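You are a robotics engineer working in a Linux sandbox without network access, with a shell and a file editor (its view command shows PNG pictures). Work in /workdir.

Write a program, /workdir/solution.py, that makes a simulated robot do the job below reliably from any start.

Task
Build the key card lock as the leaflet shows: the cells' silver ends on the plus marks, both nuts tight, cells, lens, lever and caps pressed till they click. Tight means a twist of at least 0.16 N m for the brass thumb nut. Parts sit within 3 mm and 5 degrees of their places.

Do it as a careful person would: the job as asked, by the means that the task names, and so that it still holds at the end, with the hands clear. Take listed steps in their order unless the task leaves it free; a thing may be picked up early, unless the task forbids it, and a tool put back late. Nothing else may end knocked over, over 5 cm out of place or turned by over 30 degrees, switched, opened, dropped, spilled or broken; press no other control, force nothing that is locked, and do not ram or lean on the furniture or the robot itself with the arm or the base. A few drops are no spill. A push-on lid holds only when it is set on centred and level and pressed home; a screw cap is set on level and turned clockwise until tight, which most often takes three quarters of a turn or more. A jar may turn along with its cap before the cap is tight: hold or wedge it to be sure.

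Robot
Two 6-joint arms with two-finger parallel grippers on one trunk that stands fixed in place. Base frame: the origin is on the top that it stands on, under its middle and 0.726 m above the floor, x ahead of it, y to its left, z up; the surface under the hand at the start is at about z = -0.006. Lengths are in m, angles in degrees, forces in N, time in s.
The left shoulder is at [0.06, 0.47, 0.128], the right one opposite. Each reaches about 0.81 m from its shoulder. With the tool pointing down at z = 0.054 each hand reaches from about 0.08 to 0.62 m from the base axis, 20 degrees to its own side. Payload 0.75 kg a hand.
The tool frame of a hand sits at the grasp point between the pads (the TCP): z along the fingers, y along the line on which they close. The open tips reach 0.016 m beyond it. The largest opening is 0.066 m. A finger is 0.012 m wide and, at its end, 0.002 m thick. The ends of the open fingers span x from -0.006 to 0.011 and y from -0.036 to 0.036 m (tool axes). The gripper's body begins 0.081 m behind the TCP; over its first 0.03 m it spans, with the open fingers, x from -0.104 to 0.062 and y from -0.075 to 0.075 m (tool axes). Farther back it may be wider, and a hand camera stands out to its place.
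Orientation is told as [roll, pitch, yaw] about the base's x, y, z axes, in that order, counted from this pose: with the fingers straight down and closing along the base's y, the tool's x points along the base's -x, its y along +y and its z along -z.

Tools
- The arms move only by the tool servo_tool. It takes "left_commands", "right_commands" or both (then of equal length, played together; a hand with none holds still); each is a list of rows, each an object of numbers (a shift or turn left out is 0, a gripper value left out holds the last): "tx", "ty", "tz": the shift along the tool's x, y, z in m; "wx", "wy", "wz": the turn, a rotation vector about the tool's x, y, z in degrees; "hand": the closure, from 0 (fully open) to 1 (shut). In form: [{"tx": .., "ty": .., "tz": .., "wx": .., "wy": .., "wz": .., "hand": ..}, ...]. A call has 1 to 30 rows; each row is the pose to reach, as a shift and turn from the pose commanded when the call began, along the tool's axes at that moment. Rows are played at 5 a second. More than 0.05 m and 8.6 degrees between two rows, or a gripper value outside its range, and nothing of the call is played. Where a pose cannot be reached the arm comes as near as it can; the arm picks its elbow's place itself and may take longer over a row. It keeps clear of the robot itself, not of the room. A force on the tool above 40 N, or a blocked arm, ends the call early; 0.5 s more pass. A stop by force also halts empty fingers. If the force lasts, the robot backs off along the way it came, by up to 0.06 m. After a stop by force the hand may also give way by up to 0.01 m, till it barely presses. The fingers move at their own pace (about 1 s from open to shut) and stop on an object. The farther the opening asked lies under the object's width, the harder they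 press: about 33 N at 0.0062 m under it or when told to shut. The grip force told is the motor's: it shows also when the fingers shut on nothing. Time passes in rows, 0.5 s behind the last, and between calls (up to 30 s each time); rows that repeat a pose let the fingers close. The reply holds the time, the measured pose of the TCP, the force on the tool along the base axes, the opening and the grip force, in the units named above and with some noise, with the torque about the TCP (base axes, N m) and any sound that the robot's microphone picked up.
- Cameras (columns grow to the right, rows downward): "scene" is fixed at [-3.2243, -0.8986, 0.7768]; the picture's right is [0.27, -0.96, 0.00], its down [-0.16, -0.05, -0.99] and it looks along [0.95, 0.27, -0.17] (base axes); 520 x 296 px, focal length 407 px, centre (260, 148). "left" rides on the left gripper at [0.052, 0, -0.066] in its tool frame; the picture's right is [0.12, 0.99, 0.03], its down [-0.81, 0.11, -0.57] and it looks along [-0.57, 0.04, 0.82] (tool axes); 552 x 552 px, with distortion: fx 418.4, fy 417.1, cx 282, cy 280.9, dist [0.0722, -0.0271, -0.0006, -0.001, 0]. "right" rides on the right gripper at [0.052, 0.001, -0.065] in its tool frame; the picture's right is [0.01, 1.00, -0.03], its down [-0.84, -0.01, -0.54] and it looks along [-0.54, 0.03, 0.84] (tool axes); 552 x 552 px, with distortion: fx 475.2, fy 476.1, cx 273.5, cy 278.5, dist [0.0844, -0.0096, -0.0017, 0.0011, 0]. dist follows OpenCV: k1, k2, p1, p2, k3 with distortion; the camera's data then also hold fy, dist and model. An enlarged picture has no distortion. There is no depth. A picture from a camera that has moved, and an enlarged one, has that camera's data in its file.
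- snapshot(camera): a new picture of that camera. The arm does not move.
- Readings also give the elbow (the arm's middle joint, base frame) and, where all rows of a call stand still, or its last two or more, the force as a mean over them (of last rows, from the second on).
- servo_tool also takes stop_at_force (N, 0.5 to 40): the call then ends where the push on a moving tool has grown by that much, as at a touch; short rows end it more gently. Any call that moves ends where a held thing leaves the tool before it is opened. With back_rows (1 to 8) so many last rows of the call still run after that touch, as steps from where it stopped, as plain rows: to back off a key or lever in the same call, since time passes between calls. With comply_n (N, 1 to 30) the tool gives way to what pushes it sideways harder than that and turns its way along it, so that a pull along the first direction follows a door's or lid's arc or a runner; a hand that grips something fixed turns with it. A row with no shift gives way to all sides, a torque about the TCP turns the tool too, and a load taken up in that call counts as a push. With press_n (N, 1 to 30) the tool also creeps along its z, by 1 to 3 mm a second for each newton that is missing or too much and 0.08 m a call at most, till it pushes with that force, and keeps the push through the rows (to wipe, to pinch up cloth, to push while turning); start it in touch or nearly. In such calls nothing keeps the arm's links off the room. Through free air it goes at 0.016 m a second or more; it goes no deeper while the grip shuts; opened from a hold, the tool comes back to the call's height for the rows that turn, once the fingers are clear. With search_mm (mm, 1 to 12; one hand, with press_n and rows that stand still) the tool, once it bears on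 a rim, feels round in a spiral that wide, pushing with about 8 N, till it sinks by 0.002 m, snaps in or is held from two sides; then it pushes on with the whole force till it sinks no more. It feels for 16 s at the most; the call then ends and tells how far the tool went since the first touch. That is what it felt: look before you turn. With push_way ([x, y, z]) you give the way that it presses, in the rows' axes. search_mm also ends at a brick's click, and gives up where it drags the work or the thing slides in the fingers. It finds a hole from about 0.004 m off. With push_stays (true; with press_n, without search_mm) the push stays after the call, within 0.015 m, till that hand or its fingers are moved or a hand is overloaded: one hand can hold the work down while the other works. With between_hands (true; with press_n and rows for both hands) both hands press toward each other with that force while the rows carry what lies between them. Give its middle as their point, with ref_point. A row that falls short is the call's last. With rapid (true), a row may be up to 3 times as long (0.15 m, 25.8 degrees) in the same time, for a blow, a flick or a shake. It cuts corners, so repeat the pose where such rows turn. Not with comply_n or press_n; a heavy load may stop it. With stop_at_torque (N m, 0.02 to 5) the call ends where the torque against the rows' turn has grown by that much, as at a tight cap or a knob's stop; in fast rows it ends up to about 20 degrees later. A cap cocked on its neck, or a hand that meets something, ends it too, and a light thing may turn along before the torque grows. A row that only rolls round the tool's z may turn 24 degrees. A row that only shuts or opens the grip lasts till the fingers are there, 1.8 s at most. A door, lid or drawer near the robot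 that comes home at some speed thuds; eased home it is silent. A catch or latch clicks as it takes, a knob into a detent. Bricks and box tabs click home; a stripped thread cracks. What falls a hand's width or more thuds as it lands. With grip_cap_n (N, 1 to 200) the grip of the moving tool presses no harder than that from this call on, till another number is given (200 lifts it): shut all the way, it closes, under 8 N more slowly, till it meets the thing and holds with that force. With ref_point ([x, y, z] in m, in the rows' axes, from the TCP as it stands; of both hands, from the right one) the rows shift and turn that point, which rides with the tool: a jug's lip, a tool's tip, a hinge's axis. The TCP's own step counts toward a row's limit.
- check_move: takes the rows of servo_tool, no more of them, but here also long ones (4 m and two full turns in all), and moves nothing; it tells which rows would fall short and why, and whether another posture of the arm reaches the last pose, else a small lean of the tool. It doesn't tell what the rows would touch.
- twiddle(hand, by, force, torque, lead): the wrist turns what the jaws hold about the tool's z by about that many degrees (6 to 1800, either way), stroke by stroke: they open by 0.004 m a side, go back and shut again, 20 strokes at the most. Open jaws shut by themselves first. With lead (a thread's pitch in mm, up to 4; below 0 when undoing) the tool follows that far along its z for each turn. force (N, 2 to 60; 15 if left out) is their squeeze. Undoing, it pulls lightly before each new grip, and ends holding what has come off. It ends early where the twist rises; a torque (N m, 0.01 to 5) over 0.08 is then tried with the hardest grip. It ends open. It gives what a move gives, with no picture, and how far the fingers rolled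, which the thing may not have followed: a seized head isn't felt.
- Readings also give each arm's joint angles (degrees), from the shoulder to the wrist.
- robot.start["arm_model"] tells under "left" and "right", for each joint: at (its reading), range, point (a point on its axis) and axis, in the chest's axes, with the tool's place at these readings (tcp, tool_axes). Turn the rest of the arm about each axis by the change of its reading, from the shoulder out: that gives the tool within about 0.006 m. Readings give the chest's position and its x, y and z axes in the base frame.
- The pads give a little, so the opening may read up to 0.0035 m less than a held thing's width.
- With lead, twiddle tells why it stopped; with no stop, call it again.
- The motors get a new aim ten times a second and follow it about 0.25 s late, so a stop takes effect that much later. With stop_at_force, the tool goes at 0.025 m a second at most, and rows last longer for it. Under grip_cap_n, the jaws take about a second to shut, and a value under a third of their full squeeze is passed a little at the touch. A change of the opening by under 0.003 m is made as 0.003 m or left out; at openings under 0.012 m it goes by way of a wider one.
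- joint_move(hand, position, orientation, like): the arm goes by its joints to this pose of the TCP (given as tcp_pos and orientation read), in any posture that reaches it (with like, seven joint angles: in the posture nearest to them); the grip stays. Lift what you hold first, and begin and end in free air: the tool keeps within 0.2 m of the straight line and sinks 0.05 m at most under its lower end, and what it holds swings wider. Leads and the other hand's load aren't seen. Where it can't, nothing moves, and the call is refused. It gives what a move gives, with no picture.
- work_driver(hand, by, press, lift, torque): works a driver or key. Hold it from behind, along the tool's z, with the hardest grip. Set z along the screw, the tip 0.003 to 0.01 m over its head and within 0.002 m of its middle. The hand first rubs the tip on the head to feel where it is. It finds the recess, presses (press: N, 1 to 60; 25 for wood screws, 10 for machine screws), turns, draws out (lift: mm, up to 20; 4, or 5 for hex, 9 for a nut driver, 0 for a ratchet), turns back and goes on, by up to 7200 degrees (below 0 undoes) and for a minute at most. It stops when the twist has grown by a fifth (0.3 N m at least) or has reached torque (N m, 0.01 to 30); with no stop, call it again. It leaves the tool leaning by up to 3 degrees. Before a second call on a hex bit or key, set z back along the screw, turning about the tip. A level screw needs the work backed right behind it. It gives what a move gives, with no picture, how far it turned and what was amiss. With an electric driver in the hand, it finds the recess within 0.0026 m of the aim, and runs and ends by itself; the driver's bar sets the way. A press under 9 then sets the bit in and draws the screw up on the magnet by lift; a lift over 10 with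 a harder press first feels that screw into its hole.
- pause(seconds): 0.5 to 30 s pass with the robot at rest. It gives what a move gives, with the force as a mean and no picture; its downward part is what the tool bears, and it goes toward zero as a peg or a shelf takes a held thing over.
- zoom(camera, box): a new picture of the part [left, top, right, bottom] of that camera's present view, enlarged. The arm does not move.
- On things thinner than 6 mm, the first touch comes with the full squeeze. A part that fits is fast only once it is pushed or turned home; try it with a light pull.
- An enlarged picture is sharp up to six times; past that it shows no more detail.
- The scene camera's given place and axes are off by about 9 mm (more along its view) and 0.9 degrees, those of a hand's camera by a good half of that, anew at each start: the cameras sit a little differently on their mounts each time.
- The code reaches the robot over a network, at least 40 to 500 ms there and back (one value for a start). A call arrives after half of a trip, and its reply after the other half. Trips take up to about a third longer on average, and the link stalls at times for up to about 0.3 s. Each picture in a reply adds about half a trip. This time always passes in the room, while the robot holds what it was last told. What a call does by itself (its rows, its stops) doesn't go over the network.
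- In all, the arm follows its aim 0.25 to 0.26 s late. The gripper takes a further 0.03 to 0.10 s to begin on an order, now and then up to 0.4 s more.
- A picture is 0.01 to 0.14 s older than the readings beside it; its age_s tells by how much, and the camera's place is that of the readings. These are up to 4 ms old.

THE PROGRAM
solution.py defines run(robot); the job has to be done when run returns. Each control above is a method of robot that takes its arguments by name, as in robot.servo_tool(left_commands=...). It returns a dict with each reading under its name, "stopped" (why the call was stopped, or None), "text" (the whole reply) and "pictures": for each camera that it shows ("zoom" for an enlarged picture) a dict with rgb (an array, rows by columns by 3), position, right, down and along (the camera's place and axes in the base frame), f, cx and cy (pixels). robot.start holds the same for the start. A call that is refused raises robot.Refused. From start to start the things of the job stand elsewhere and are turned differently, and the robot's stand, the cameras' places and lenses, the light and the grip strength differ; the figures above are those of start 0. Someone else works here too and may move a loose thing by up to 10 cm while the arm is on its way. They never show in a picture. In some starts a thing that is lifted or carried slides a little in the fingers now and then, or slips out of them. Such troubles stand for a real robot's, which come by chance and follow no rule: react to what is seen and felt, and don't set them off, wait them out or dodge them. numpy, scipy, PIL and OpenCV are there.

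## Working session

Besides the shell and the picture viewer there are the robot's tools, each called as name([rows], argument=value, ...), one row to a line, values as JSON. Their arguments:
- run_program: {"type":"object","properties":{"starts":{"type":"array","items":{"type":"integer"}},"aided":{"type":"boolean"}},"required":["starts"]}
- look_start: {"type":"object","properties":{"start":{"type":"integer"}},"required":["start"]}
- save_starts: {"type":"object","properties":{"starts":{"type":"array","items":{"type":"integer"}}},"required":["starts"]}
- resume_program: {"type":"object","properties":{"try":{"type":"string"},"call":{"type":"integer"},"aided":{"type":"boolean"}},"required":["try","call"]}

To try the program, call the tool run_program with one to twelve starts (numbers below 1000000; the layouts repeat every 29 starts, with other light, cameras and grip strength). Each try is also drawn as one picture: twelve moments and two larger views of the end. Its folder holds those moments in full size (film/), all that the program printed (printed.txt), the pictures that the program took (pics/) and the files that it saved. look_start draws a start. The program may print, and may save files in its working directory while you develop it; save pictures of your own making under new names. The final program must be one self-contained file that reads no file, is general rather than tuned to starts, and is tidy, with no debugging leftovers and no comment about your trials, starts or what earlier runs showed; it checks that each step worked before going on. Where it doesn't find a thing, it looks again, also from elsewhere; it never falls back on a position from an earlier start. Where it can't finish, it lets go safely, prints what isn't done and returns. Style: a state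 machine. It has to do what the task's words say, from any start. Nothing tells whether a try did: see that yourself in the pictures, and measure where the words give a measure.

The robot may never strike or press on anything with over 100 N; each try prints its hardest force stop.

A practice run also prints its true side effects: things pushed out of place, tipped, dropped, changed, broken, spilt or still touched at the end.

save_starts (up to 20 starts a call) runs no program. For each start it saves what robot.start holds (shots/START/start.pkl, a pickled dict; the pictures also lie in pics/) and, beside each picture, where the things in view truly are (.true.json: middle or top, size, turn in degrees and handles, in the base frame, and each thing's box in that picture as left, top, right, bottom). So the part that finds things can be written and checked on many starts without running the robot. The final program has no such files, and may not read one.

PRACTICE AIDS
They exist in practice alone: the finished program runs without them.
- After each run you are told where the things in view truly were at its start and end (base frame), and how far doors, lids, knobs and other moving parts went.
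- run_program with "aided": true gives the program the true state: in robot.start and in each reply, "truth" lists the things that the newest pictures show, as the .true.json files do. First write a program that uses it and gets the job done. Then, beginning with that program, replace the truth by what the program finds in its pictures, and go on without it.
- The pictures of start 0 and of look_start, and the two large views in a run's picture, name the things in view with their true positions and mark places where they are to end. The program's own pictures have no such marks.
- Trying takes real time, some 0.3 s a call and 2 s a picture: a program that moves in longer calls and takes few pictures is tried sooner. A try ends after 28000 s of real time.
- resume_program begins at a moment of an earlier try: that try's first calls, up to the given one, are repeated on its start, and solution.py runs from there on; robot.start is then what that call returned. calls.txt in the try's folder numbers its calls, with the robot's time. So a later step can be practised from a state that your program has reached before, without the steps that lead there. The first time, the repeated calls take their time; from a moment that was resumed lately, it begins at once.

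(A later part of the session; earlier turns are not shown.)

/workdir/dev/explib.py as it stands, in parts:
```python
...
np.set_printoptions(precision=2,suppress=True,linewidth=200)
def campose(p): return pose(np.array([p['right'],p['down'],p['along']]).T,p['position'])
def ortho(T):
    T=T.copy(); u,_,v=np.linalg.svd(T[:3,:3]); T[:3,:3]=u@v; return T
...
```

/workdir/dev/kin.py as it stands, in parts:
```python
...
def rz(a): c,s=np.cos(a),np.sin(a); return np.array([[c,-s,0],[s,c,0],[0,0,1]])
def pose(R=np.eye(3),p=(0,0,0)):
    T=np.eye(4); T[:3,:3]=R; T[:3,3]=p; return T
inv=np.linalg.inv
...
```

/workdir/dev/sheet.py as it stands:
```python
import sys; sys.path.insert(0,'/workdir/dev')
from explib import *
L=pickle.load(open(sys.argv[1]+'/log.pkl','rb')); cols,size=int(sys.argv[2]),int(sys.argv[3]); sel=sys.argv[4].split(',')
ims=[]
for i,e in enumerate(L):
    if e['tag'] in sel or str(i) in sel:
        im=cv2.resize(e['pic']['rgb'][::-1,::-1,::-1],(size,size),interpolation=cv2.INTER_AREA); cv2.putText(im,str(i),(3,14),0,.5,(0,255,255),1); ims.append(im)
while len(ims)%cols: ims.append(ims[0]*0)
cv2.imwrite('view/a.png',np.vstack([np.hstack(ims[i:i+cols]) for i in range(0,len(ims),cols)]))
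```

View /workdir/view/a.png

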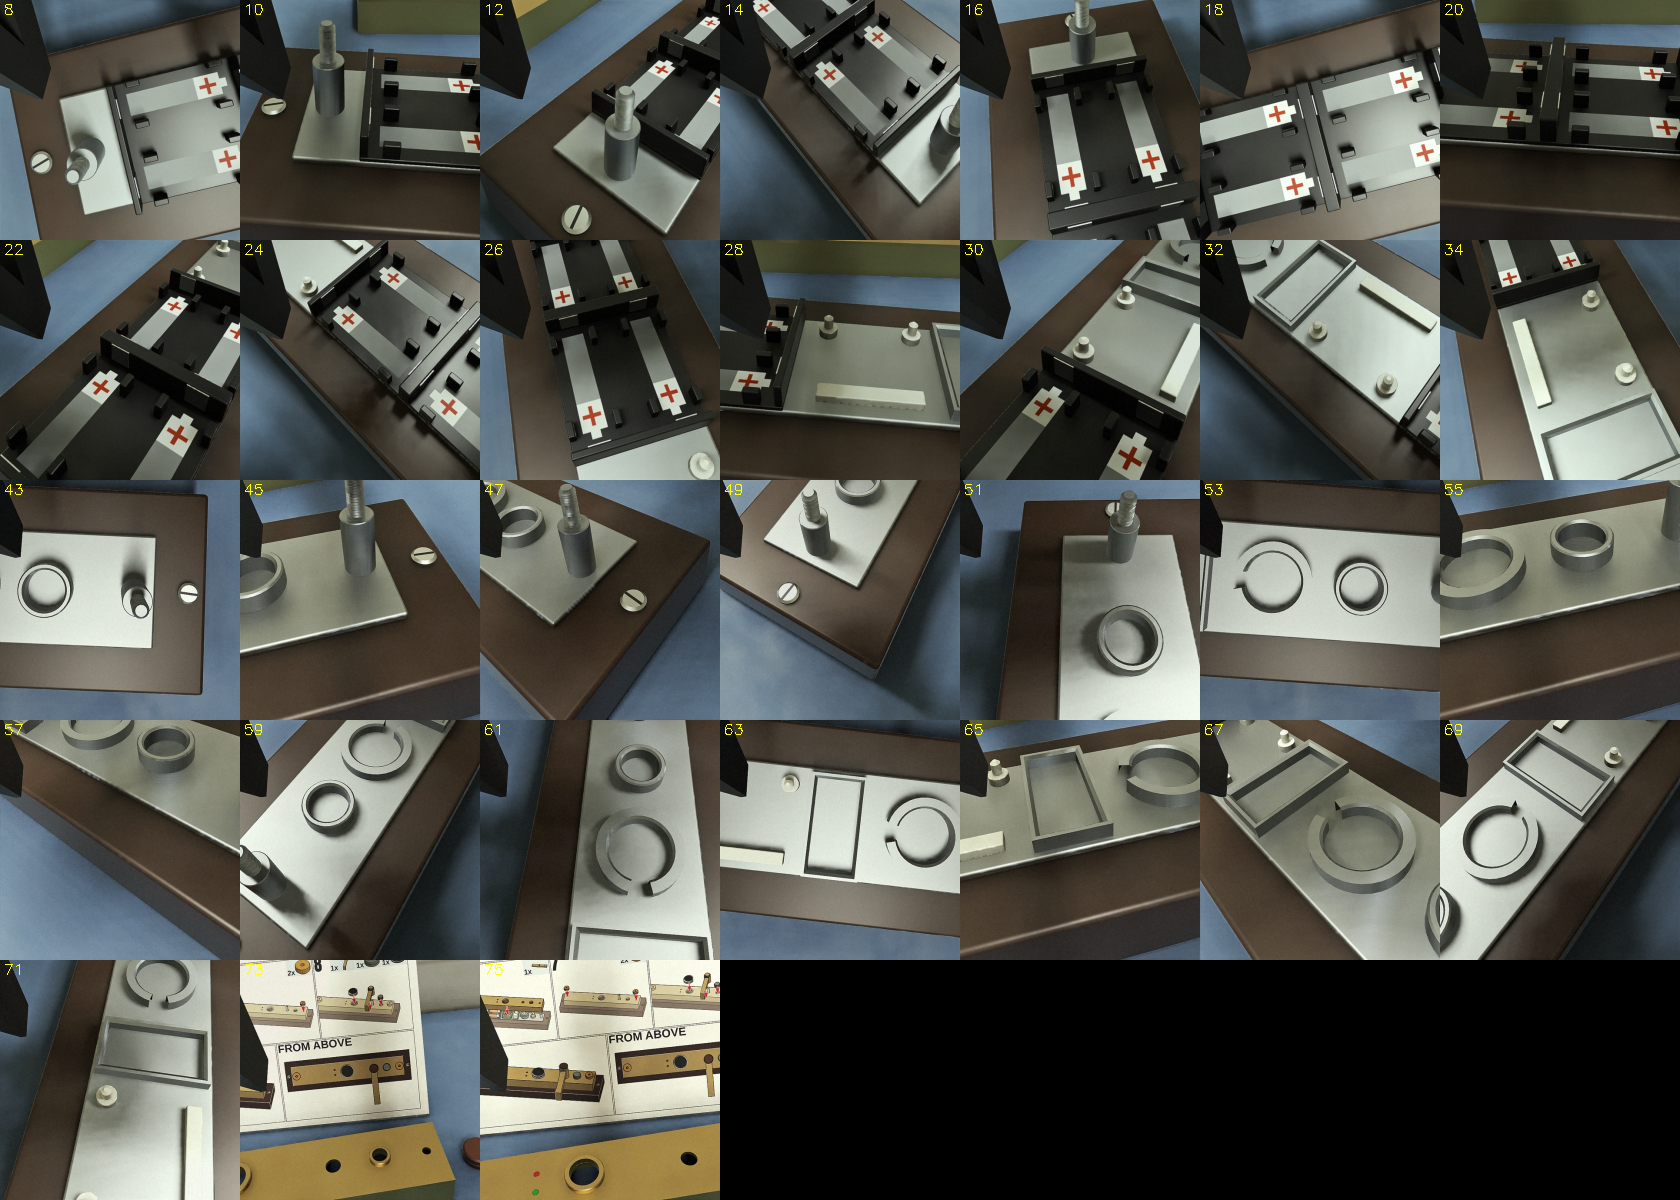

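```bash
cd /workdir && cat > /tmp/a.py <<'E'
import sys,json; sys.path.insert(0,'/workdir/dev')
from explib import *
p=json.load(open('runs/004_start5/pics/002_zoom.json')); p['rgb']=cv2.imread('runs/004_start5/pics/002_zoom.png')[...,::-1]
C=ortho(campose(p))
def back(u,v,z):
    d=C[:3,:3]@[(u-p['cx'])/p['f'],(v-p['cy'])/p['f'],1]; return C[:3,3]+d*(z-C[2,3])/d[2]
k=520/552
a=back((584.5-552)*k,172*k,.024); b=back((1045-552)*k,132*k,.024); print(a,b,np.linalg.norm(a-b))
c=(a+b)/2; yaw=np.arctan2(*(b-a)[1::-1]); print(c*1000,np.degrees(yaw))
def rect(p,C,B,x0,x1,y0,y1,res):
    xs=np.arange(x0,x1,1/res); ys=np.arange(y1,y0,-1/res); X,Y=np.meshgrid(xs,ys)
    P=np.stack([X/1e3,Y/1e3,0*X,1+0*X],-1)@(inv(C)@B).T
    u=p['cx']+p['f']*P[...,0]/P[...,2]-.5; v=p['cy']+p['f']*P[...,1]/P[...,2]-.5
    im=cv2.remap(np.ascontiguousarray(p['rgb'][...,::-1]),u.astype('f4'),v.astype('f4'),cv2.INTER_CUBIC)
    for x in range(x0,x1,10):
        cv2.line(im,(int((x-x0)*res),0),(int((x-x0)*res),8),(0,255,255)); 
        if x%20==0: cv2.putText(im,str(x),(int((x-x0)*res)-12,20),0,.4,(0,255,255))
        for y in range(y0,y1,10): cv2.circle(im,(int((x-x0)*res),int((y1-y)*res)),1,(255,0,255),-1)
    return im
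B=pose(rz(yaw),c)
cv2.imwrite('view/a.png',np.vstack([rect(p,C,B,-200,0,-60,50,8),rect(p,C,B,0,200,-60,50,8)]))
E
python3 /tmp/a.py; cp view/a.png view/b.png; python3 dev/sheet.py runs/008_start5 3 552 18,20,30,0,3,41
```

```text
[0.27 0.19 0.02] [ 0.29 -0.17  0.02] 0.3615481855290483
[276.48   7.98  24.  ] -86.4427081131738
```

View /workdir/view/b.png

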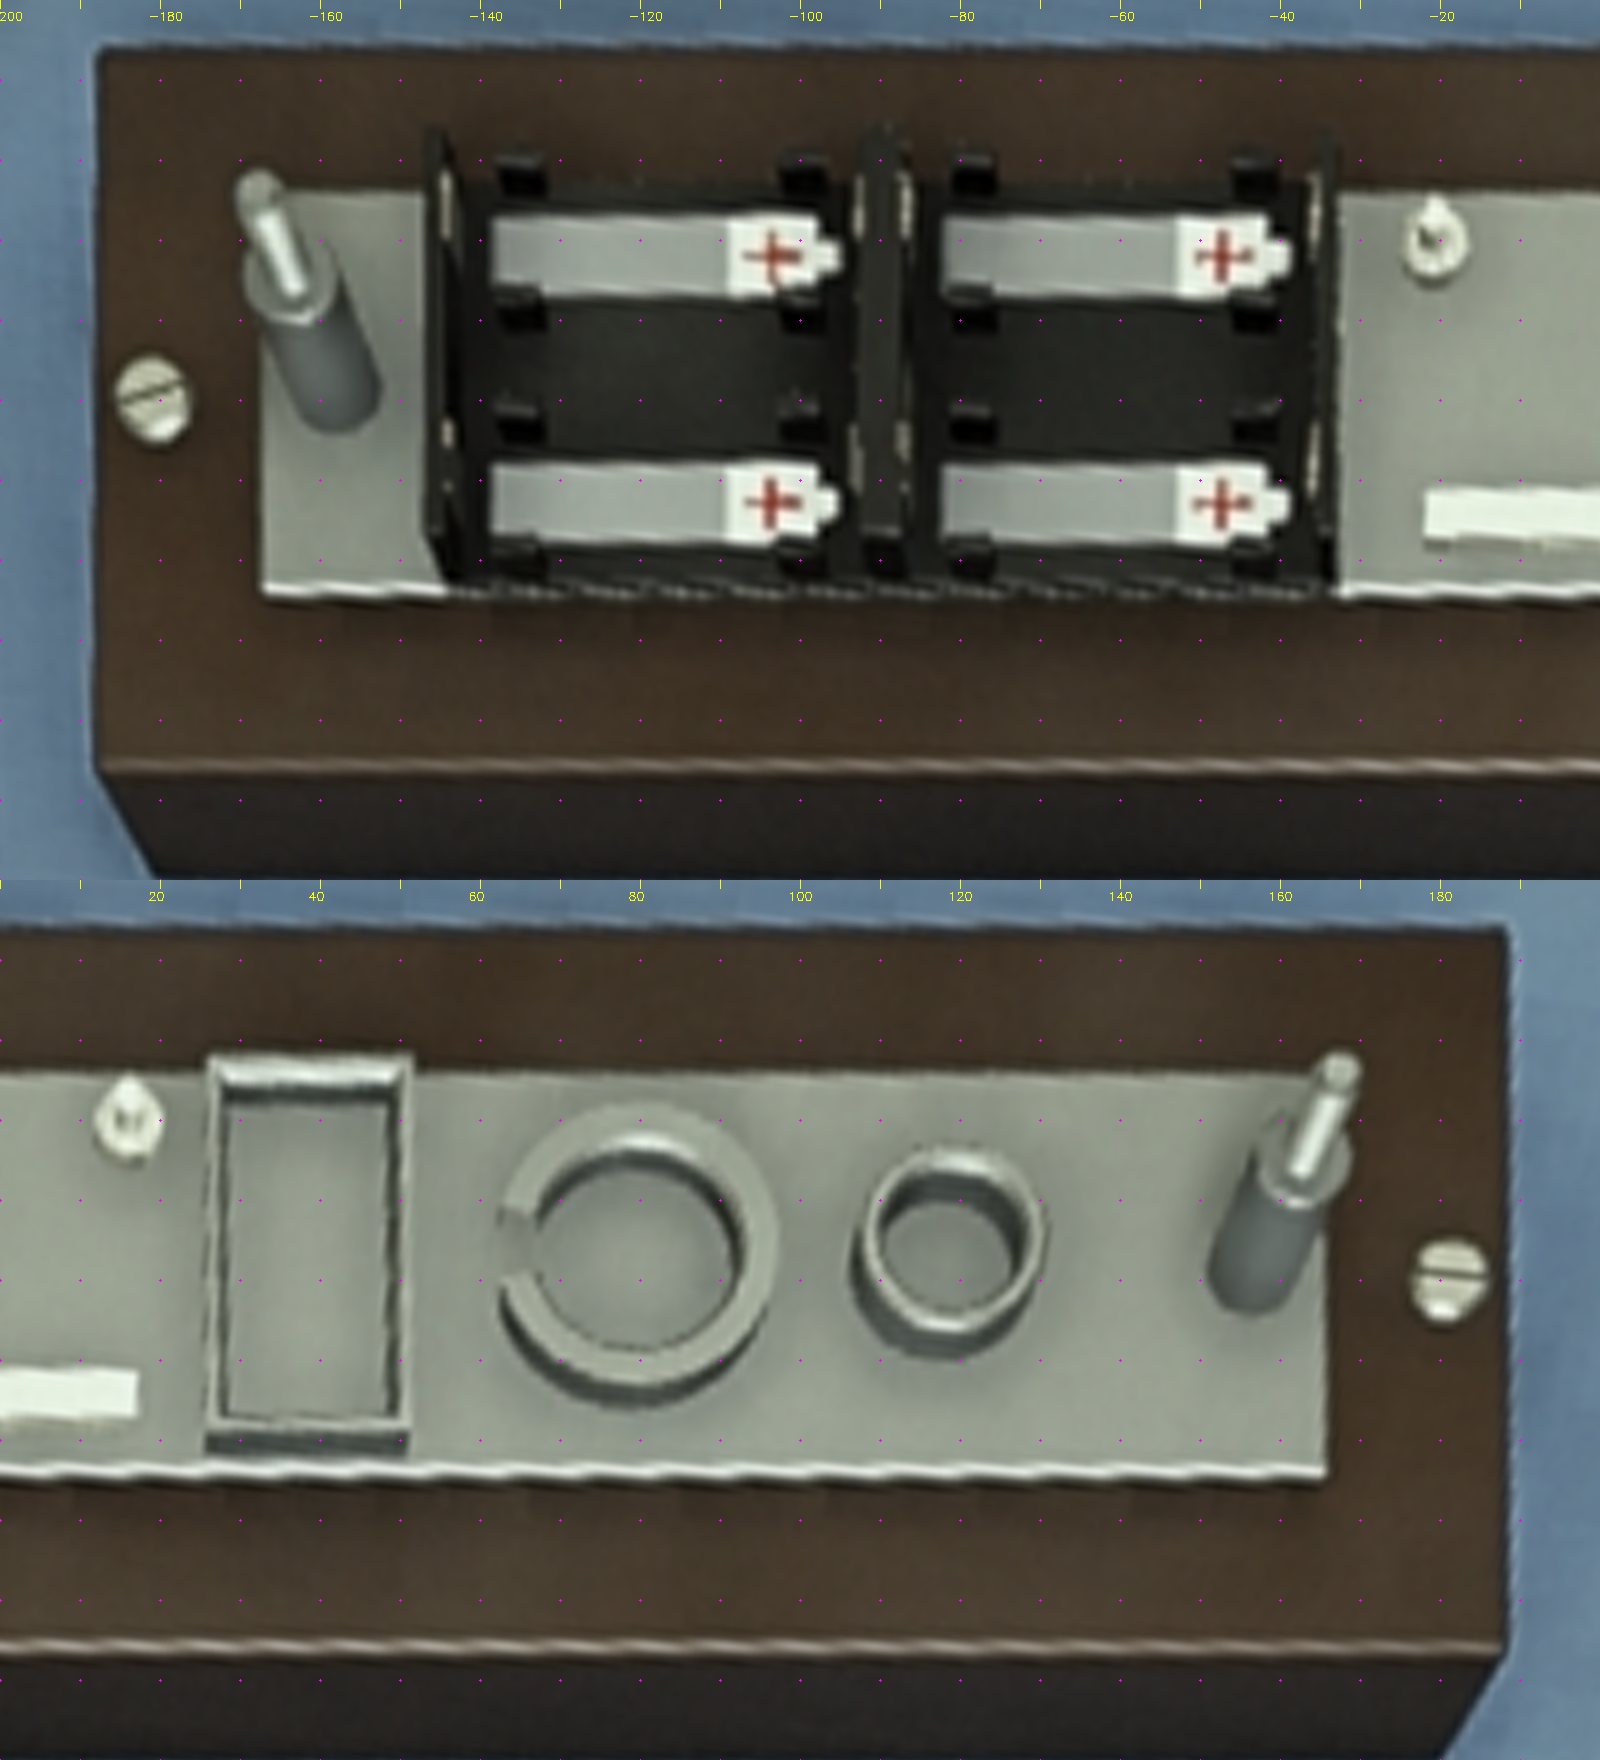

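View /workdir/view/a.png

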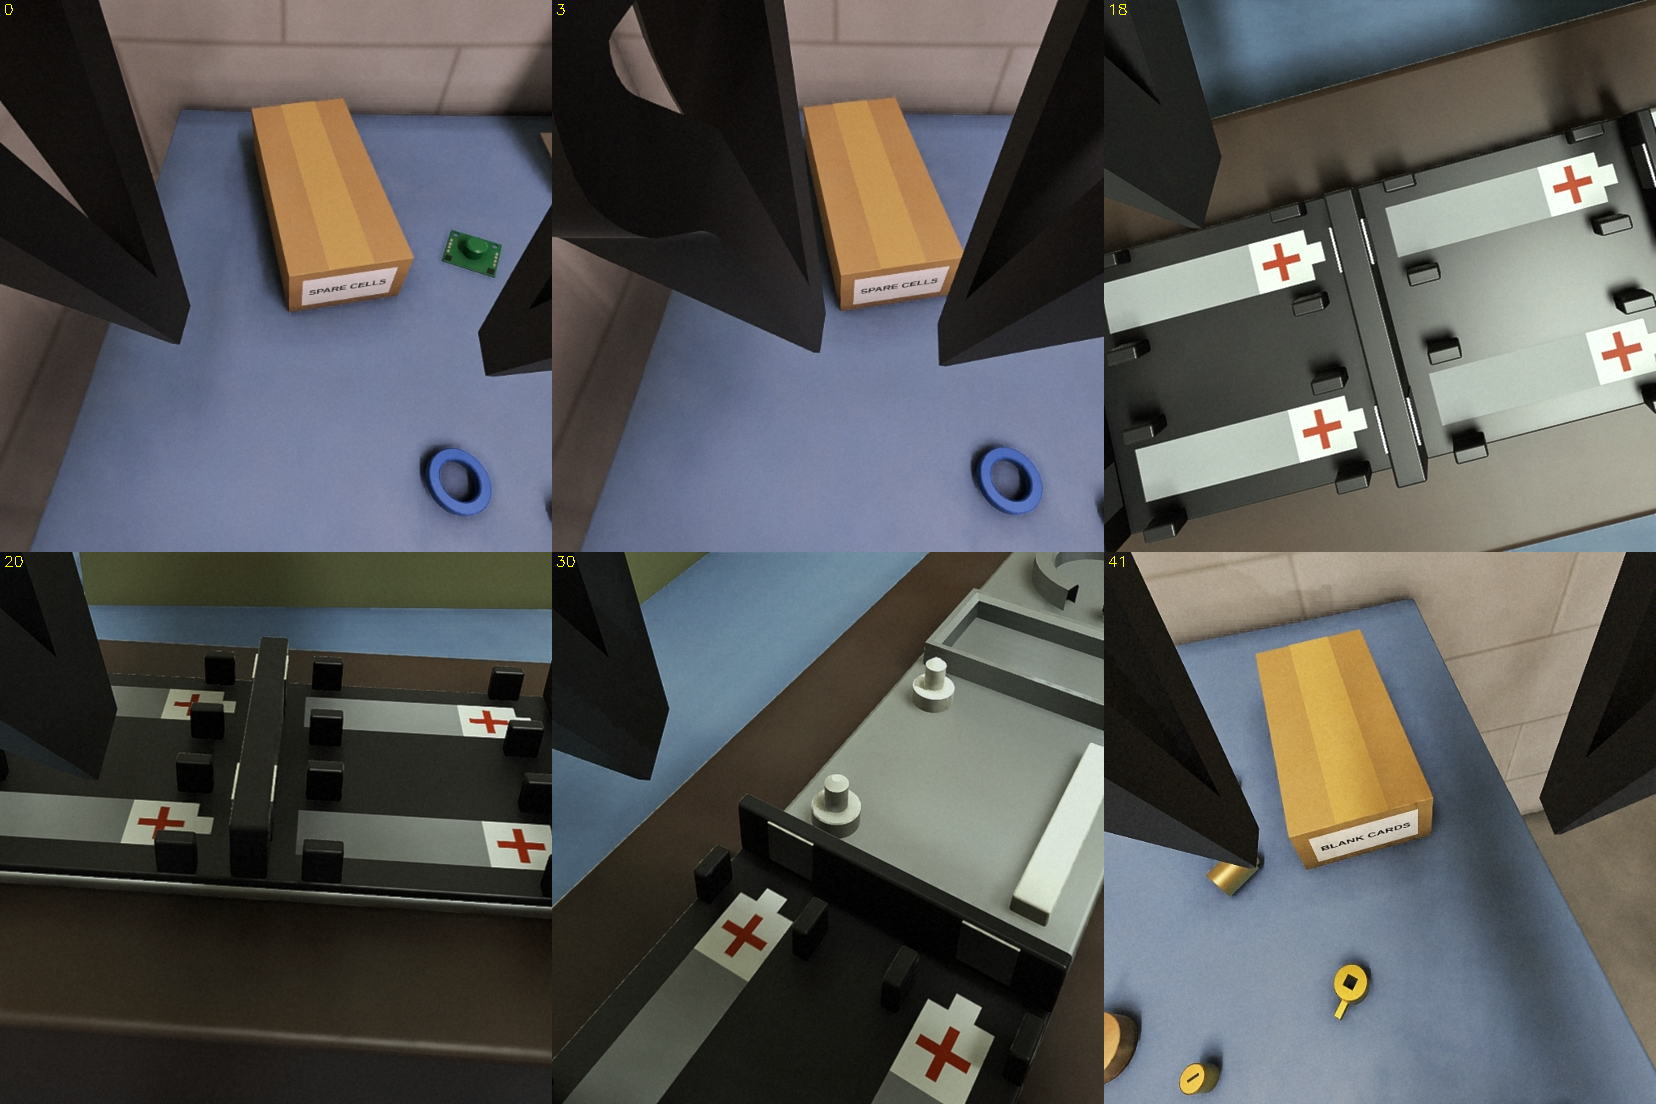

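```bash
mkdir -p /workdir/src && cd /workdir && cat > src/00_head.py <<'E'
"""Builds the key card lock. Lengths are in mm and angles in radians, except at the robot's interface."""
import itertools
from dataclasses import dataclass, field

import cv2
import numpy as np
from scipy.optimize import least_squares, linear_sum_assignment
from scipy.spatial.transform import Rotation

E
cat > src/10_geometry.py <<'E'
# ---------------------------------------------------------------- geometry

DEG = np.pi / 180
X, Y, Z = np.eye(3)
norm = np.linalg.norm


def unit(v):
    return v / np.maximum(norm(v, axis=-1, keepdims=True), 1e-12)


def wrap(angle, period=2 * np.pi):
    return (angle + period / 2) % period - period / 2


def rot(vector):
    return cv2.Rodrigues(np.asarray(vector, float))[0]


def rotvec(R):
    return Rotation.from_matrix(R[:3, :3]).as_rotvec()


def pose(R=None, p=(0, 0, 0)):
    T = np.eye(4)
    if R is not None:
        T[:3, :3] = R
    T[:3, 3] = p
    return T


def shift(x=0.0, y=0.0, z=0.0):
    return pose(p=(x, y, z))


def turn(vector, about=(0, 0, 0)):
    R = rot(vector)
    return pose(R, about - R @ np.asarray(about, float))


def inv(T):
    return pose(T[:3, :3].T, -T[:3, :3].T @ T[:3, 3])


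def apply(T, points):
    return np.asarray(points, float) @ T[:3, :3].T + T[:3, 3]


def step(twist):
    """The pose given by a shift and a rotation vector."""
    return pose(rot(twist[3:]), twist[:3])


def twist_of(T):
    return np.r_[T[:3, 3], rotvec(T)]


def yaw_of(T):
    return np.arctan2(T[1, 0], T[0, 0])


def tilt_of(T):
    return np.arccos(np.clip(T[2, 2], -1, 1))


def spread(xy, z, tilt, yaw):
    """Standard deviations of a pose, given in mm and degrees."""
    return np.array([xy, xy, z, tilt * DEG, tilt * DEG, yaw * DEG])


E
cat > src/20_shape.py <<'E'
# ---------------------------------------------------------------- shapes

ALONG_X = pose(rot(Y * np.pi / 2))
ALONG_Y = pose(rot(-X * np.pi / 2))


class Shape:
    """A thing's edges, and the boxes and tubes that hide them."""

    def __init__(self, pitch=1.5):
        self.pitch = pitch
        self.points = np.zeros((0, 3))
        self.tangents = np.zeros((0, 3))
        self.radii = np.zeros(0)
        self.boxes = []
        self.tubes = []

    def _add(self, points, tangents, radius=0.0):
        self.points = np.vstack([self.points, points])
        self.tangents = np.vstack([self.tangents, np.broadcast_to(tangents, points.shape)])
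        self.radii = np.r_[self.radii, np.broadcast_to(radius, len(points))]
        return self

    def line(self, a, b, radius=0.0):
        """A straight edge; with a radius, one outline of the cylinder round it."""
        a, b = np.array(a, float), np.array(b, float)
        count = max(1, int(norm(b - a) / self.pitch + 0.37))
        return self._add(a + np.outer((np.arange(count) + 0.5) / count, b - a), unit(b - a), radius)

    def rect(self, x0, x1, y0, y1, z):
        corners = [(x0, y0, z), (x1, y0, z), (x1, y1, z), (x0, y1, z)]
        for k in range(4):
            self.line(corners[k - 1], corners[k])
        return self

    def circle(self, radius, z, at=np.eye(4), gap=0.0):
        count = max(8, int(2 * np.pi * radius / self.pitch))
        a = (np.pi - gap) * (2 * (np.arange(count) + 0.5) / count - 1)
        points = np.c_[radius * np.cos(a), radius * np.sin(a), np.full(count, z)]
        return self._add(apply(at, points), np.c_[-np.sin(a), np.cos(a), 0 * a] @ at[:3, :3].T)

    def box(self, x0, x1, y0, y1, z0, z1, edges="tsb"):
        """A solid box with its top, side and bottom edges."""
        self.boxes.append((np.eye(4), np.array([x0, y0, z0]), np.array([x1, y1, z1])))
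        if "t" in edges:
            self.rect(x0, x1, y0, y1, z1)
        if "b" in edges:
            self.rect(x0, x1, y0, y1, z0)
        if "s" in edges:
            for x, y in itertools.product((x0, x1), (y0, y1)):
                self.line((x, y, z0), (x, y, z1))
        return self

    def tube(self, radius, z0, z1, bore=0.0, at=np.eye(4), edges="tsb", gap=0.0):
        """A solid or bored cylinder with its top, side and bottom edges."""
        self.tubes.append((inv(at), radius, bore, z0, z1))
        if "t" in edges:
            self.circle(radius, z1, at, gap)
        if "b" in edges:
            self.circle(radius, z0, at, gap)
        if "s" in edges:
            for side in (-1, 1):
                self.line(apply(at, (0, 0, z0)), apply(at, (0, 0, z1)), side * radius)
        return self

    def join(self, other, T=np.eye(4), edges=True):
        back = inv(T)
        self.boxes += [(frame @ back, *rest) for frame, *rest in other.boxes]
        self.tubes += [(frame @ back, *rest) for frame, *rest in other.tubes]
        if edges:
            self._add(apply(T, other.points), other.tangents @ T[:3, :3].T, other.radii)
        return self

    def outline(self, eye):
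        """The edge points as they lie when seen from the eye."""
        toward = eye - self.points
        toward -= self.tangents * np.sum(toward * self.tangents, 1, keepdims=True)
        cos = np.minimum(np.abs(self.radii) / np.maximum(norm(toward, axis=1), 1e-6), 1)
        toward = unit(toward)
        return (self.points + toward * (np.abs(self.radii) * cos)[:, None]
                + np.cross(self.tangents, toward) * (self.radii * np.sqrt(1 - cos ** 2))[:, None])

    def hides(self, points, eye, grow=-0.15):
        """Which points have one of the solids between them and the eye."""
        hidden = np.zeros(len(points), bool)
        for frame, low, high in self.boxes:
            p = apply(frame, points)
            d = apply(frame, eye) - p + 1e-9
            a, b = (low - grow - p) / d, (high + grow - p) / d
            hidden |= np.maximum(np.minimum(a, b).max(1), 0) < np.minimum(np.maximum(a, b).min(1), 1)
        for frame, radius, bore, z0, z1 in self.tubes:
            p = apply(frame, points)
            d = apply(frame, eye) - p + 1e-9
            a, b = (z0 - grow - p[:, 2]) / d[:, 2], (z1 + grow - p[:, 2]) / d[:, 2]
            t0, t1 = np.maximum(np.minimum(a, b), 0), np.minimum(np.maximum(a, b), 1)
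            p, d = p[:, :2], d[:, :2]
            nearest = np.clip(-np.sum(p * d, 1) / np.sum(d * d, 1), t0, t1)
            r0, r1, least = (norm(p + d * t[:, None], axis=1) for t in (t0, t1, nearest))
            hidden |= (t0 < t1) & (least < radius + grow) & (np.maximum(r0, r1) > bore - grow)
        return hidden

    def distance(self, points):
        """How far each point is from the nearest solid."""
        least = np.full(len(points), 1e4)
        for frame, low, high in self.boxes:
            p = apply(frame, points)
            out = np.maximum(low - p, p - high)
            least = np.minimum(least, norm(np.maximum(out, 0), axis=1) + np.minimum(out.max(1), 0))
        for frame, radius, bore, z0, z1 in self.tubes:
            p = apply(frame, points)
            r = norm(p[:, :2], axis=1)
            out = np.c_[np.maximum(r - radius, bore - r) if bore else r - radius,
                        np.maximum(z0 - p[:, 2], p[:, 2] - z1)]
            least = np.minimum(least, norm(np.maximum(out, 0), axis=1) + np.minimum(out.max(1), 0))
        return least


E
cat > src/30_view.py <<'E'
# ---------------------------------------------------------------- pictures

@dataclass
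class Fit:
    """A shape's pose in the camera's frame, how sharply the picture fixes it, and the share of edges found."""
    T: np.ndarray
    information: np.ndarray
    score: float
    count: int


class View:
    """One picture of a hand camera, and the fitting of shapes to its edges."""

    DIRECTIONS = 8

    def __init__(self, picture):
        self.rgb = np.asarray(picture["rgb"], np.uint8)
        self.height, self.width = self.rgb.shape[:2]
        self.focal = np.array([picture["f"], picture.get("fy", picture["f"])])
        self.centre = np.array([picture["cx"], picture["cy"]]) - 0.5
        self.dist = np.array(picture.get("dist", np.zeros(5)), float)
        self.blocked = np.zeros((self.height, self.width), np.uint8)
        self.log = cv2.GaussianBlur(np.log(self.rgb.astype(np.float32) + 25), (0, 0), 0.8)
        gx, gy = (cv2.Scharr(self.log, cv2.CV_32F, *order, scale=1 / 32) for order in ((1, 0), (0, 1)))
        self.tensor = np.dstack([np.einsum("ijk,ijk->ij", a, b) for a, b in ((gx, gx), (gx, gy), (gy, gy))])
        self.faint = max(0.012, 2.0 * float(np.sqrt(np.median(self.tensor[::4, ::4, ::2].sum(2)))))
        self._responses = {}

    def project(self, points):
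        x, y = (points[..., k] / np.maximum(points[..., 2], 1.0) for k in (0, 1))
        k1, k2, p1, p2, _ = self.dist
        r2 = np.minimum(x * x + y * y, 1.5)
        gain = 1 + r2 * (k1 + k2 * r2)
        return np.stack([x * gain + 2 * p1 * x * y + p2 * (r2 + 2 * x * x),
                         y * gain + 2 * p2 * x * y + p1 * (r2 + 2 * y * y)], -1) * self.focal + self.centre

    def rays(self, pixels):
        pixels = np.asarray(pixels, float)
        rays = np.concatenate([(pixels - self.centre) / self.focal, np.ones(pixels.shape[:-1] + (1,))], -1)
        for _ in range(4):
            rays[..., :2] += (pixels - self.project(rays)) / self.focal
        return rays

    def shows(self, points, margin=4):
        """Which points, given in the camera's frame, are in the picture and not behind a finger."""
        u, v = np.moveaxis(self.project(points), -1, 0)
        inside = ((points[..., 2] > 20) & (u > margin) & (v > margin)
                  & (u < self.width - 1 - margin) & (v < self.height - 1 - margin))
        inside[inside] = self.blocked[v[inside].astype(int), u[inside].astype(int)] == 0
        return inside

    def edges(self, shape, T, screens=()):
        """The indices and places of the shape's visible edge points; screens are (shape, pose) pairs in the way."""
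        eye = inv(T)[:3, 3]
        points = shape.outline(eye)
        index = np.flatnonzero(self.shows(apply(T, points)))
        index = index[~shape.hides(points[index], eye)]
        for screen, at in screens:
            back = inv(at)
            index = index[~screen.hides(apply(back @ T, points[index]), back[:3, 3], grow=1.0)]
        return index, points[index]

    def normals(self, T, points, tangents):
        pixels = self.project(apply(T, points))
        along = unit(self.project(apply(T, points + 0.1 * tangents)) - pixels)
        return pixels, np.c_[-along[:, 1], along[:, 0]]

    def peaks(self, pixels, normals, reach):
        """Offsets and strengths of the edges that cross each normal within reach pixels."""
        offsets = np.arange(-reach - 1, reach + 1.1, 0.5 if reach < 6 else 1.0, dtype=np.float32)
        at = (pixels[:, None] + normals[:, None] * offsets[:, None]).astype(np.float32)
        xx, xy, yy = np.moveaxis(cv2.remap(self.tensor, at, None, cv2.INTER_CUBIC), -1, 0)
        nx, ny = normals[:, :1].astype(np.float32), normals[:, 1:].astype(np.float32)
        across = np.maximum(xx * nx * nx + 2 * xy * nx * ny + yy * ny * ny, 1e-12)
        aligned = np.clip(across / np.maximum(xx + yy, 1e-12), 0, 1)[:, 1:-1]
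        g = np.sqrt(across)
        before, here, after = g[:, :-2], g[:, 1:-1], g[:, 2:]
        free = cv2.remap(self.blocked, at, None, cv2.INTER_NEAREST)[:, 1:-1] == 0
        peak = (here > before) & (here >= after) & (here > 0.6 * self.faint) & free
        strength = peak * aligned ** 4 * here ** 2 / (here ** 2 + (1.5 * self.faint) ** 2)
        fine = 0.5 * (before - after) / np.minimum(before - 2 * here + after, -1e-9) * peak
        where = offsets[1:-1] + fine * (offsets[1] - offsets[0])
        best = np.argsort(-strength, 1)[:, :4]
        return np.take_along_axis(where, best, 1), np.take_along_axis(strength, best, 1)

    def jacobian(self, T, points, normals):
        """How a shift and turn of the shape in its own frame moves each edge along its normal."""
        p = apply(T, points)
        n = normals * self.focal / p[:, 2:]
        pull = np.c_[n, -np.sum(n * p[:, :2], 1) / p[:, 2]] @ T[:3, :3]
        return np.c_[pull, np.cross(points, pull)]

    def fit(self, shape, T, sigma, reach=10, screens=(), prior=None):
        """Refines the pose T. It is held to the prior pose with deviations sigma in the shape's own frame."""
        prior = T if prior is None else prior
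        stiffness = np.diag(sigma ** -2.0) if sigma.ndim == 1 else np.linalg.inv(sigma)
        for radius in [r for r in (24, 16, 10, 6) if r <= reach] + [4, 3]:
            if radius > 3:
                index, points = self.edges(shape, T, screens)
            if len(index) < 12:
                return Fit(T, np.zeros((6, 6)), 0.0, 0)
            pixels, normals = self.normals(T, points, shape.tangents[index])
            where, strength = self.peaks(pixels, normals, radius)
            J = self.jacobian(T, points, normals)
            off, move = twist_of(inv(prior) @ T), np.zeros(6)
            for width in np.geomspace(radius / 2, max(radius / 6, 0.7), 5):
                vote = strength * np.exp(-0.5 * ((where - (J @ move)[:, None]) / width) ** 2)
                total = vote.sum(1)
                target = (vote * where).sum(1) / (total + 1e-9)
                weight = total / (total + 0.3) / (1 + width) ** 2
                information = (J.T * weight) @ J
                move = np.linalg.solve(information + stiffness, J.T @ (weight * target) - stiffness @ off)
            T = T @ step(move)
        found = strength * np.exp(-0.5 * (where - (J @ move)[:, None]) ** 2)
        return Fit(T, information, float(found.max(1).mean()), len(index))

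    def responses(self, cell):
        """Per edge direction, a coarse map of where such edges are, less what is common round about."""
        if cell not in self._responses:
            xx, xy, yy = np.moveaxis(cv2.resize(self.tensor, None, fx=0.5, fy=0.5, interpolation=cv2.INTER_AREA), -1, 0)
            free = self.blocked[:2 * len(xx):2, :2 * xx.shape[1]:2] == 0
            maps = []
            for a in np.arange(self.DIRECTIONS) * np.pi / self.DIRECTIONS:
                c, s = float(np.cos(a)), float(np.sin(a))
                across = xx * (c * c) + xy * (2 * c * s) + yy * (s * s)
                aligned = np.square(np.square(across / (xx + yy + 1e-12)))
                response = free * np.square(aligned) * across / (across + (2 * self.faint) ** 2)
                k = cell // 2
                response = cv2.GaussianBlur(cv2.dilate(response, np.ones((k, k)))[k // 2::k, k // 2::k], (0, 0), 0.6)
                maps.append(response - 0.7 * cv2.blur(response, (9, 9)))
            self._responses[cell] = np.array(maps)
        return self._responses[cell]

    def search(self, shape, poses, reach, cell=4, keep=3, screens=(), most=160):
        """Slides the shape over the picture from each pose; returns the best (score, pose, pixel shift) triples."""
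        span = int(reach / cell) + 1
        maps = np.pad(self.responses(cell), ((0, 0), (span, span + 1), (span, span + 1)))
        windows = np.lib.stride_tricks.sliding_window_view(maps, (2 * span + 1,) * 2, (1, 2))
        found = []
        for T in poses:
            index, points = self.edges(shape, T, screens)
            if len(index) < 12:
                continue
            some = np.linspace(0, len(index) - 1, min(most, len(index))).astype(int)
            pixels, normals = self.normals(T, points[some], shape.tangents[index[some]])
            direction = np.round(np.arctan2(normals[:, 1], normals[:, 0]) / np.pi * self.DIRECTIONS).astype(int)
            u, v = ((pixels + 0.5) // cell).astype(int).T
            score = windows[direction % self.DIRECTIONS, v, u].mean(0)
            rows, columns = np.nonzero(score == cv2.dilate(score, np.ones((3, 3))))
            for k in np.argsort(-score[rows, columns])[:keep]:
                found.append((float(score[rows[k], columns[k]]), T, cell * np.array([columns[k] - span, rows[k] - span])))
        return sorted(found, key=lambda item: -item[0])[:keep]

    def slid(self, T, offset, anchor=(0, 0, 0), normal=Z):
        """The pose T moved in its own plane, so that the anchor point moves by offset pixels."""
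        point, normal = apply(T, anchor), T[:3, :3] @ normal
        ray = self.rays(self.project(point) + offset)
        return shift(*(ray * (point @ normal) / (ray @ normal) - point)) @ T

    def swung(self, T, offset):
        """The pose T as it would be with the camera turned so that the picture moves by offset pixels."""
        return turn(np.array([-offset[1], offset[0], 0]) / self.focal[0] / 1.1) @ T


E
cat > dev/lib.py <<'E'
import glob,sys,pickle,time,json,os
for _f in sorted(glob.glob('/workdir/src/*.py')):
    exec(compile(open(_f).read(),_f,'exec'))
np.set_printoptions(precision=2,suppress=True,linewidth=200)
def campose(p):
    u,_,v=np.linalg.svd(np.array([p['right'],p['down'],p['along']]).T); return pose(u@v,np.array(p['position'])*1e3)
def draw(v,items,zoom=1,label='',crop=None):
    im=cv2.resize(v.rgb[...,::-1],None,fx=zoom,fy=zoom,interpolation=cv2.INTER_CUBIC)
    for it,col in zip(items,itertools.cycle([(0,255,0),(255,0,255),(0,255,255),(255,255,0)])):
        _,P=v.edges(*it)
        for u,w in (v.project(apply(it[1],P))+.5)*zoom: im[int(w),int(u)]=col
    if crop is not None:
        u,w,r=crop; im=cv2.getRectSubPix(im,(int(2*r*zoom),)*2,(float(round(u*zoom))+.5,float(round(w*zoom))+.5))
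    im=np.ascontiguousarray(im[::-1,::-1]); cv2.putText(im,label,(3,14),0,.5,(0,255,255),1)
    return im
def sheet(ims,cols,out='/workdir/view/a.png',size=None):
    if size: ims=[cv2.resize(i,(size,size),interpolation=cv2.INTER_AREA) for i in ims]
    ims=list(ims)
    while len(ims)%cols: ims.append(ims[0]*0)
    cv2.imwrite(out,np.vstack([np.hstack(ims[i:i+cols]) for i in range(0,len(ims),cols)]))
def bundle(build,par,obs,fixed=(),radii=(8,6,4,3,3),psig=1.5,verbose=True):
    """obs: list of dict(v=View,T=pose,sigma=,prior=). Refines par in place."""
    names=[n for n in par if n not in fixed]; p0=dict(par)
    for radius in radii:
        S=build(par); Ss=[]
        for n in names:
            for e in (1e-4,-1e-4):
                s=build({**par,n:par[n]+e})
                if len(s.points)==len(S.points): break
            Ss.append((s,e))
        D=[]
        for o in obs:
            v=o['v'] if 'v' in o else View(o['pic']); T=o['T']
            if 'mask' in o: v.blocked=o['mask']
            idx,P=v.edges(S,T)
            if len(idx)<12: continue
            px,nn=v.normals(T,P,S.tangents[idx]); wh,st=v.peaks(px,nn,radius); J=v.jacobian(T,P,nn); eye=inv(T)[:3,3]
            K=np.array([np.sum((s.outline(eye)[idx]-P)/e*J[:,:3],1) for s,e in Ss]).T
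            D.append([o,wh,st,J,K,np.zeros(6)])
        dp=np.zeros(len(names))
        for width in np.geomspace(radius/2,max(radius/6,.7),6):
            H=np.eye(len(names))/psig**2; g=-np.array([par[n]-p0[n] for n in names])/psig**2; keep=[]
            for d in D:
                o,wh,st,J,K,m=d
                vote=st*np.exp(-.5*((wh-(J@m+K@dp)[:,None])/width)**2); tot=vote.sum(1); tg=(vote*wh).sum(1)/(tot+1e-9); w=tot/(tot+.3)/(1+width)**2
                o['score']=vote.max(1).mean()
                W=np.diag(o['sigma']**-2.); A=np.linalg.inv((J.T*w)@J+W); B=(J.T*w)@K; a=J.T@(w*tg)-W@twist_of(inv(o.get('prior',o['T']))@o['T'])
                H+=(K.T*w)@K-B.T@A@B; g+=K.T@(w*tg)-B.T@A@a; keep.append((A,B,a))
            dp=np.linalg.solve(H,g)
            for d,(A,B,a) in zip(D,keep): d[5]=A@(a-B@dp)
        for d in D: d[0]['T']=d[0]['T']@step(d[5])
        for n,x in zip(names,dp): par[n]+=x
    sd=dict(zip(names,np.sqrt(np.diag(np.linalg.inv(H)))))
    if verbose: print('score %.3f'%np.mean([o.get('score',0) for o in obs]),', '.join(f"{n}={par[n]:.2f}"+('?' if sd.get(n,0)>.15 else '') for n in par))
E
cat > dev/fit_lock.py <<'E'
from lib import *
par=dict(bx=188,by=45,bz=-2,bb=-32,px=166.5,py=25,sx=157,sr=5.6,sh=25,tr=2.8,th=43,cx=181,cr=4.7,ch=0,
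 h0=-144.3,h1=-31.8,hy=25,hz=1.5,hw=2.5,hh=12,dx0=-137.8,dx1=-96.8,dx2=-94.3,dw=-108.6,dp=-102.8,pitch=56.2,dy=15.4,dh=5.1,dn=2.3,pl=3.8,pw=.7,
 g0=-20,g1=17,gy=17.5,gr=4,gh=4,pr=1.8,ph=8,r0=-21.3,r1=17.7,ry0=-19,ry1=-14,m0=26.2,m1=52,my=23.5,mh=6,mw=1.3,mi=2.4,mc=1.2,
 ux=79,ur=17.3,ub=12.5,ut=13.5,uh=5,uc=1.2,kx=118.2,kr=11.2,kb=8.8,kt=9.8,kh=7,c0=-133.5,c1=-98.5,cl=2.9,ci=7,co=9,cz=8)
def build(p):
    globals().update({'_'+k:v for k,v in p.items()}); s=Shape(2.5)
    s.box(-_bx,_bx,-_by,_by,_bb,_bz,'tsb'); s.box(-_px,_px,-_py,_py,_bz,0,'t')
    s.pitch=1.5
    for k in (-1,1):
        s.tube(_sr,0,_sh,at=shift(k*_sx)); s.tube(_tr,_sh,_th,at=shift(k*_sx),edges='ts'); s.circle(_cr,_ch,shift(k*_cx))
    s.box(_h0,_h1,-_hy,_hy,0,_hz,''); hm=(_h0+_h1)/2
    for a,b in ((_h0,_h0+_hw),(hm-_hw,hm+_hw),(_h1-_hw,_h1)): s.box(a,b,-_hy,_hy,0,_hh,'t')
    for x in (_h0,_h1): s.line((x,-_hy,0),(x,_hy,0))
    for o in (0,_pitch):
        for y in (-_dy,_dy):
            for k in (-1,1):
                s.line((_dx0+o,y+k*_dh,_hz),(_dx1+o,y+k*_dh,_hz)); s.line((_dx1+o,y+k*_dh,_hz),(_dx1+o,y+k*_dn,_hz)); s.line((_dx1+o,y+k*_dn,_hz),(_dx2+o,y+k*_dn,_hz))
                for j in (-1,1):
                    s.line((_dp+o+j*_pw,y+k*_pw,_hz),(_dp+o+j*_pl,y+k*_pw,_hz)); s.line((_dp+o+j*_pw,y+k*_pw,_hz),(_dp+o+j*_pw,y+k*_pl,_hz))
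                for c in (_c0,_c1): s.box(c+o-_cl,c+o+_cl,*sorted((y+k*_ci,y+k*_co)),_hz,_cz,'ts')
            for x,h in ((_dx0,_dh),(_dw,_dh),(_dx2,_dn)): s.line((x+o,y-h,_hz),(x+o,y+h,_hz))
    for x in (_g0,_g1): s.tube(_gr,0,_gh,at=shift(x,_gy)); s.tube(_pr,_gh,_ph,at=shift(x,_gy),edges='ts')
    s.box(_r0,_r1,_ry0,_ry1,0,_gh)
    s.rect(_m0,_m1,-_my,_my,_mh).rect(_m0,_m1,-_my,_my,0).rect(_m0+_mw,_m1-_mw,-_my+_mw,_my-_mw,_mh)
    for z in (0,_mh-_mc): s.rect(_m0+_mi,_m1-_mi,-_my+_mi,_my-_mi,z)
    for w,h in ((_mw,_mh),(_mi,_mh-_mc)):
        for b in ((_m0,_m0+w,-_my,_my),(_m1-w,_m1,-_my,_my),(_m0,_m1,-_my,-_my+w),(_m0,_m1,_my-w,_my)): s.box(*b,0,h,'')
    for x,r,b,t,h,gap in ((_ux,_ur,_ub,_ut,_uh,.3),(_kx,_kr,_kb,_kt,_kh,0)):
        at=shift(x); s.tube(r,0,h,t,at,gap=gap).tube(r,0,h-_uc,b,at,'').circle(t,h,at,gap).circle(b,h-_uc,at,gap).circle(b,0,at,gap)
    return s
def fmask(L,h):
    m=np.percentile(np.array([e['pic']['rgb'].max(2) for e in L if e['h']==h and 'dist' in e['pic'] and e['tag']!='fingers']),85,axis=0)<62
    m=cv2.morphologyEx(m.astype('u1'),cv2.MORPH_OPEN,np.ones((9,9))); out=m*0
    for c in cv2.findContours(m,cv2.RETR_EXTERNAL,cv2.CHAIN_APPROX_SIMPLE)[0]:
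        if cv2.contourArea(c)>1500: cv2.fillConvexPoly(out,cv2.convexHull(c),1)
    return cv2.dilate(out,np.ones((9,9)))
if __name__=='__main__':
    B=pose(rot(Z*-86.4*DEG),(276.5,8,25)); S=build(par); obs=[]
    for run in ('007','008'):
        L=pickle.load(open(f'/workdir/runs/{run}_start5/log.pkl','rb')); M={h:fmask(L,h) for h in('left','right')}
        for i,e in enumerate(L):
            if e['tag']!='base': continue
            t=time.time(); v=View(e['pic']); v.blocked=M[e['h']]; T0=inv(campose(e['pic']))@B
            c=v.search(S,[shift(0,0,z)@turn(Z*a*DEG)@T0 for a in (-6,-3,0,3,6) for z in (-10,0,10)],90,8,4,most=300)
            f=max((v.fit(S,v.swung(T,o),spread(20,20,5,5),16) for _,T,o in c),key=lambda f:f.score)
            print(run,i,e['h'],'%.2f'%f.score,f.count,'%.1fs'%(time.time()-t),end=' | ')
            obs.append(dict(pic=e['pic'],mask=M[e['h']],T=f.T,sigma=spread(20,20,5,5),score=f.score,e=e,run=run,i=i))
    pickle.dump(obs,open('/tmp/obs0.pkl','wb'))
    obs=[o for o in obs if o['score']>.2]
    bundle(build,par,obs,fixed=('sx',),radii=(10,8,6,6,4,4,3,3))
    pickle.dump((par,obs),open('/tmp/obs1.pkl','wb'))
    print(np.array([o['score'] for o in obs]))
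E
cd dev && time python3 fit_lock.py
```

```text
007 3 left 0.57 1659 0.4s | 007 4 left 0.59 1856 0.5s | 007 5 left 0.56 1855 0.4s | 007 6 left 0.57 2098 0.5s | 007 7 left 0.59 2827 0.6s | 007 8 left 0.56 2093 0.5s | 007 9 left 0.54 1732 0.4s | 007 10 left 0.56 1482 0.4s | 007 11 left 0.58 2475 0.6s | 007 12 left 0.57 1348 0.4s | 007 13 left 0.59 1045 0.3s | 007 14 left 0.57 1591 0.4s | 007 15 left 0.59 1688 0.4s | 007 16 left 0.56 1910 0.5s | 007 31 right 0.58 1143 0.3s | 007 32 right 0.59 1855 0.5s | 007 33 right 0.67 1398 0.4s | 007 34 right 0.61 1519 0.4s | 007 35 right 0.59 2596 0.6s | 007 36 right 0.52 1671 0.4s | 007 37 right 0.60 1867 0.4s | 007 38 right 0.61 2561 0.6s | 007 39 right 0.59 1657 0.4s | 007 40 right 0.58 1251 0.3s | 007 41 right 0.61 2181 0.5s | 007 42 right 0.57 2090 0.5s | 007 43 right 0.55 1146 0.3s | 007 44 right 0.64 1895 0.5s | 008 7 left 0.57 957 0.3s | 008 9 left 0.48 813 0.2s | 008 11 left 0.33 2106 0.5s | 008 13 left 0.56 1483 0.4s | 008 15 left 0.55 881 0.3s | 008 17 left 0.53 1345 0.4s | 008 19 left 0.45 1053 0.3s | 008 21 left 0.51 2113 0.5s | 008 23 left 0.36 1496 0.4s | 008 25 left 0.53 1308 0.4s | 008 27 left 0.52 1163 0.3s | 008 29 left 0.49 1649 0.4s | 008 31 left 0.59 1291 0.3s | 008 33 left 0.51 1718 0.4s | 008 42 right 0.68 748 0.2s | 008 44 right 0.47 573 0.2s | 008 46 right 0.45 641 0.2s | 008 48 right 0.59 1814 0.5s | 008 50 right 0.56 540 0.2s | 008 52 right 0.62 1078 0.3s | 008 54 right 0.46 845 0.3s | 008 56 right 0.59 1185 0.4s | 008 58 right 0.61 2045 0.6s | 008 60 right 0.52 959 0.3s | 008 62 right 0.57 1381 0.4s | 008 64 right 0.46 1041 0.3s | 008 66 right 0.52 1300 0.4s | 008 68 right 0.56 2012 0.5s | 008 70 right 0.54 1377 0.4s | score 0.619 bx=189.66, by=45.96, bz=-3.38, bb=-31.12, px=166.30, py=25.02, sx=157.00, sr=5.76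, sh=22.93, tr=2.84, th=37.77, cx=181.85, cr=4.70, ch=-1.54, h0=-143.33, h1=-31.44, hy=25.30, hz=2.48, hw=2.45, hh=12.45, dx0=-136.96, dx1=-96.65, dx2=-93.95, dw=-107.54, dp=-101.51, pitch=56.08, dy=15.49, dh=4.83, dn=1.92, pl=3.79?, pw=0.09, g0=-19.76, g1=16.91, gy=16.41, gr=4.00, gh=3.74, pr=1.93, ph=9.25, r0=-20.59, r1=17.83, ry0=-20.29, ry1=-14.59, m0=27.86, m1=50.45, my=23.46, mh=5.66, mw=-0.00, mi=0.00, mc=0.00, ux=79.60, ur=17.35, ub=12.53, ut=13.45, uh=5.93, uc=1.09, kx=118.21, kr=11.24, kb=8.86, kt=8.75, kh=6.81, c0=-132.79, c1=-97.98, cl=2.77, ci=7.35, co=9.68, cz=8.62
[0.51 0.61 0.62 0.6  0.51 0.62 0.65 0.59 0.61 0.53 0.62 0.68 0.64 0.65 0.69 0.58 0.68 0.72 0.53 0.66 0.67 0.56 0.7  0.67 0.69 0.63 0.7  0.68 0.58 0.62 0.59 0.64 0.61 0.63 0.64 0.6  0.39 0.61 0.61
 0.57 0.69 0.65 0.66 0.64 0.62 0.59 0.6  0.68 0.52 0.55 0.57 0.65 0.67 0.62 0.56 0.65 0.67]
real	0m50.129s
user	0m52.217s
sys	0m0.304s
```

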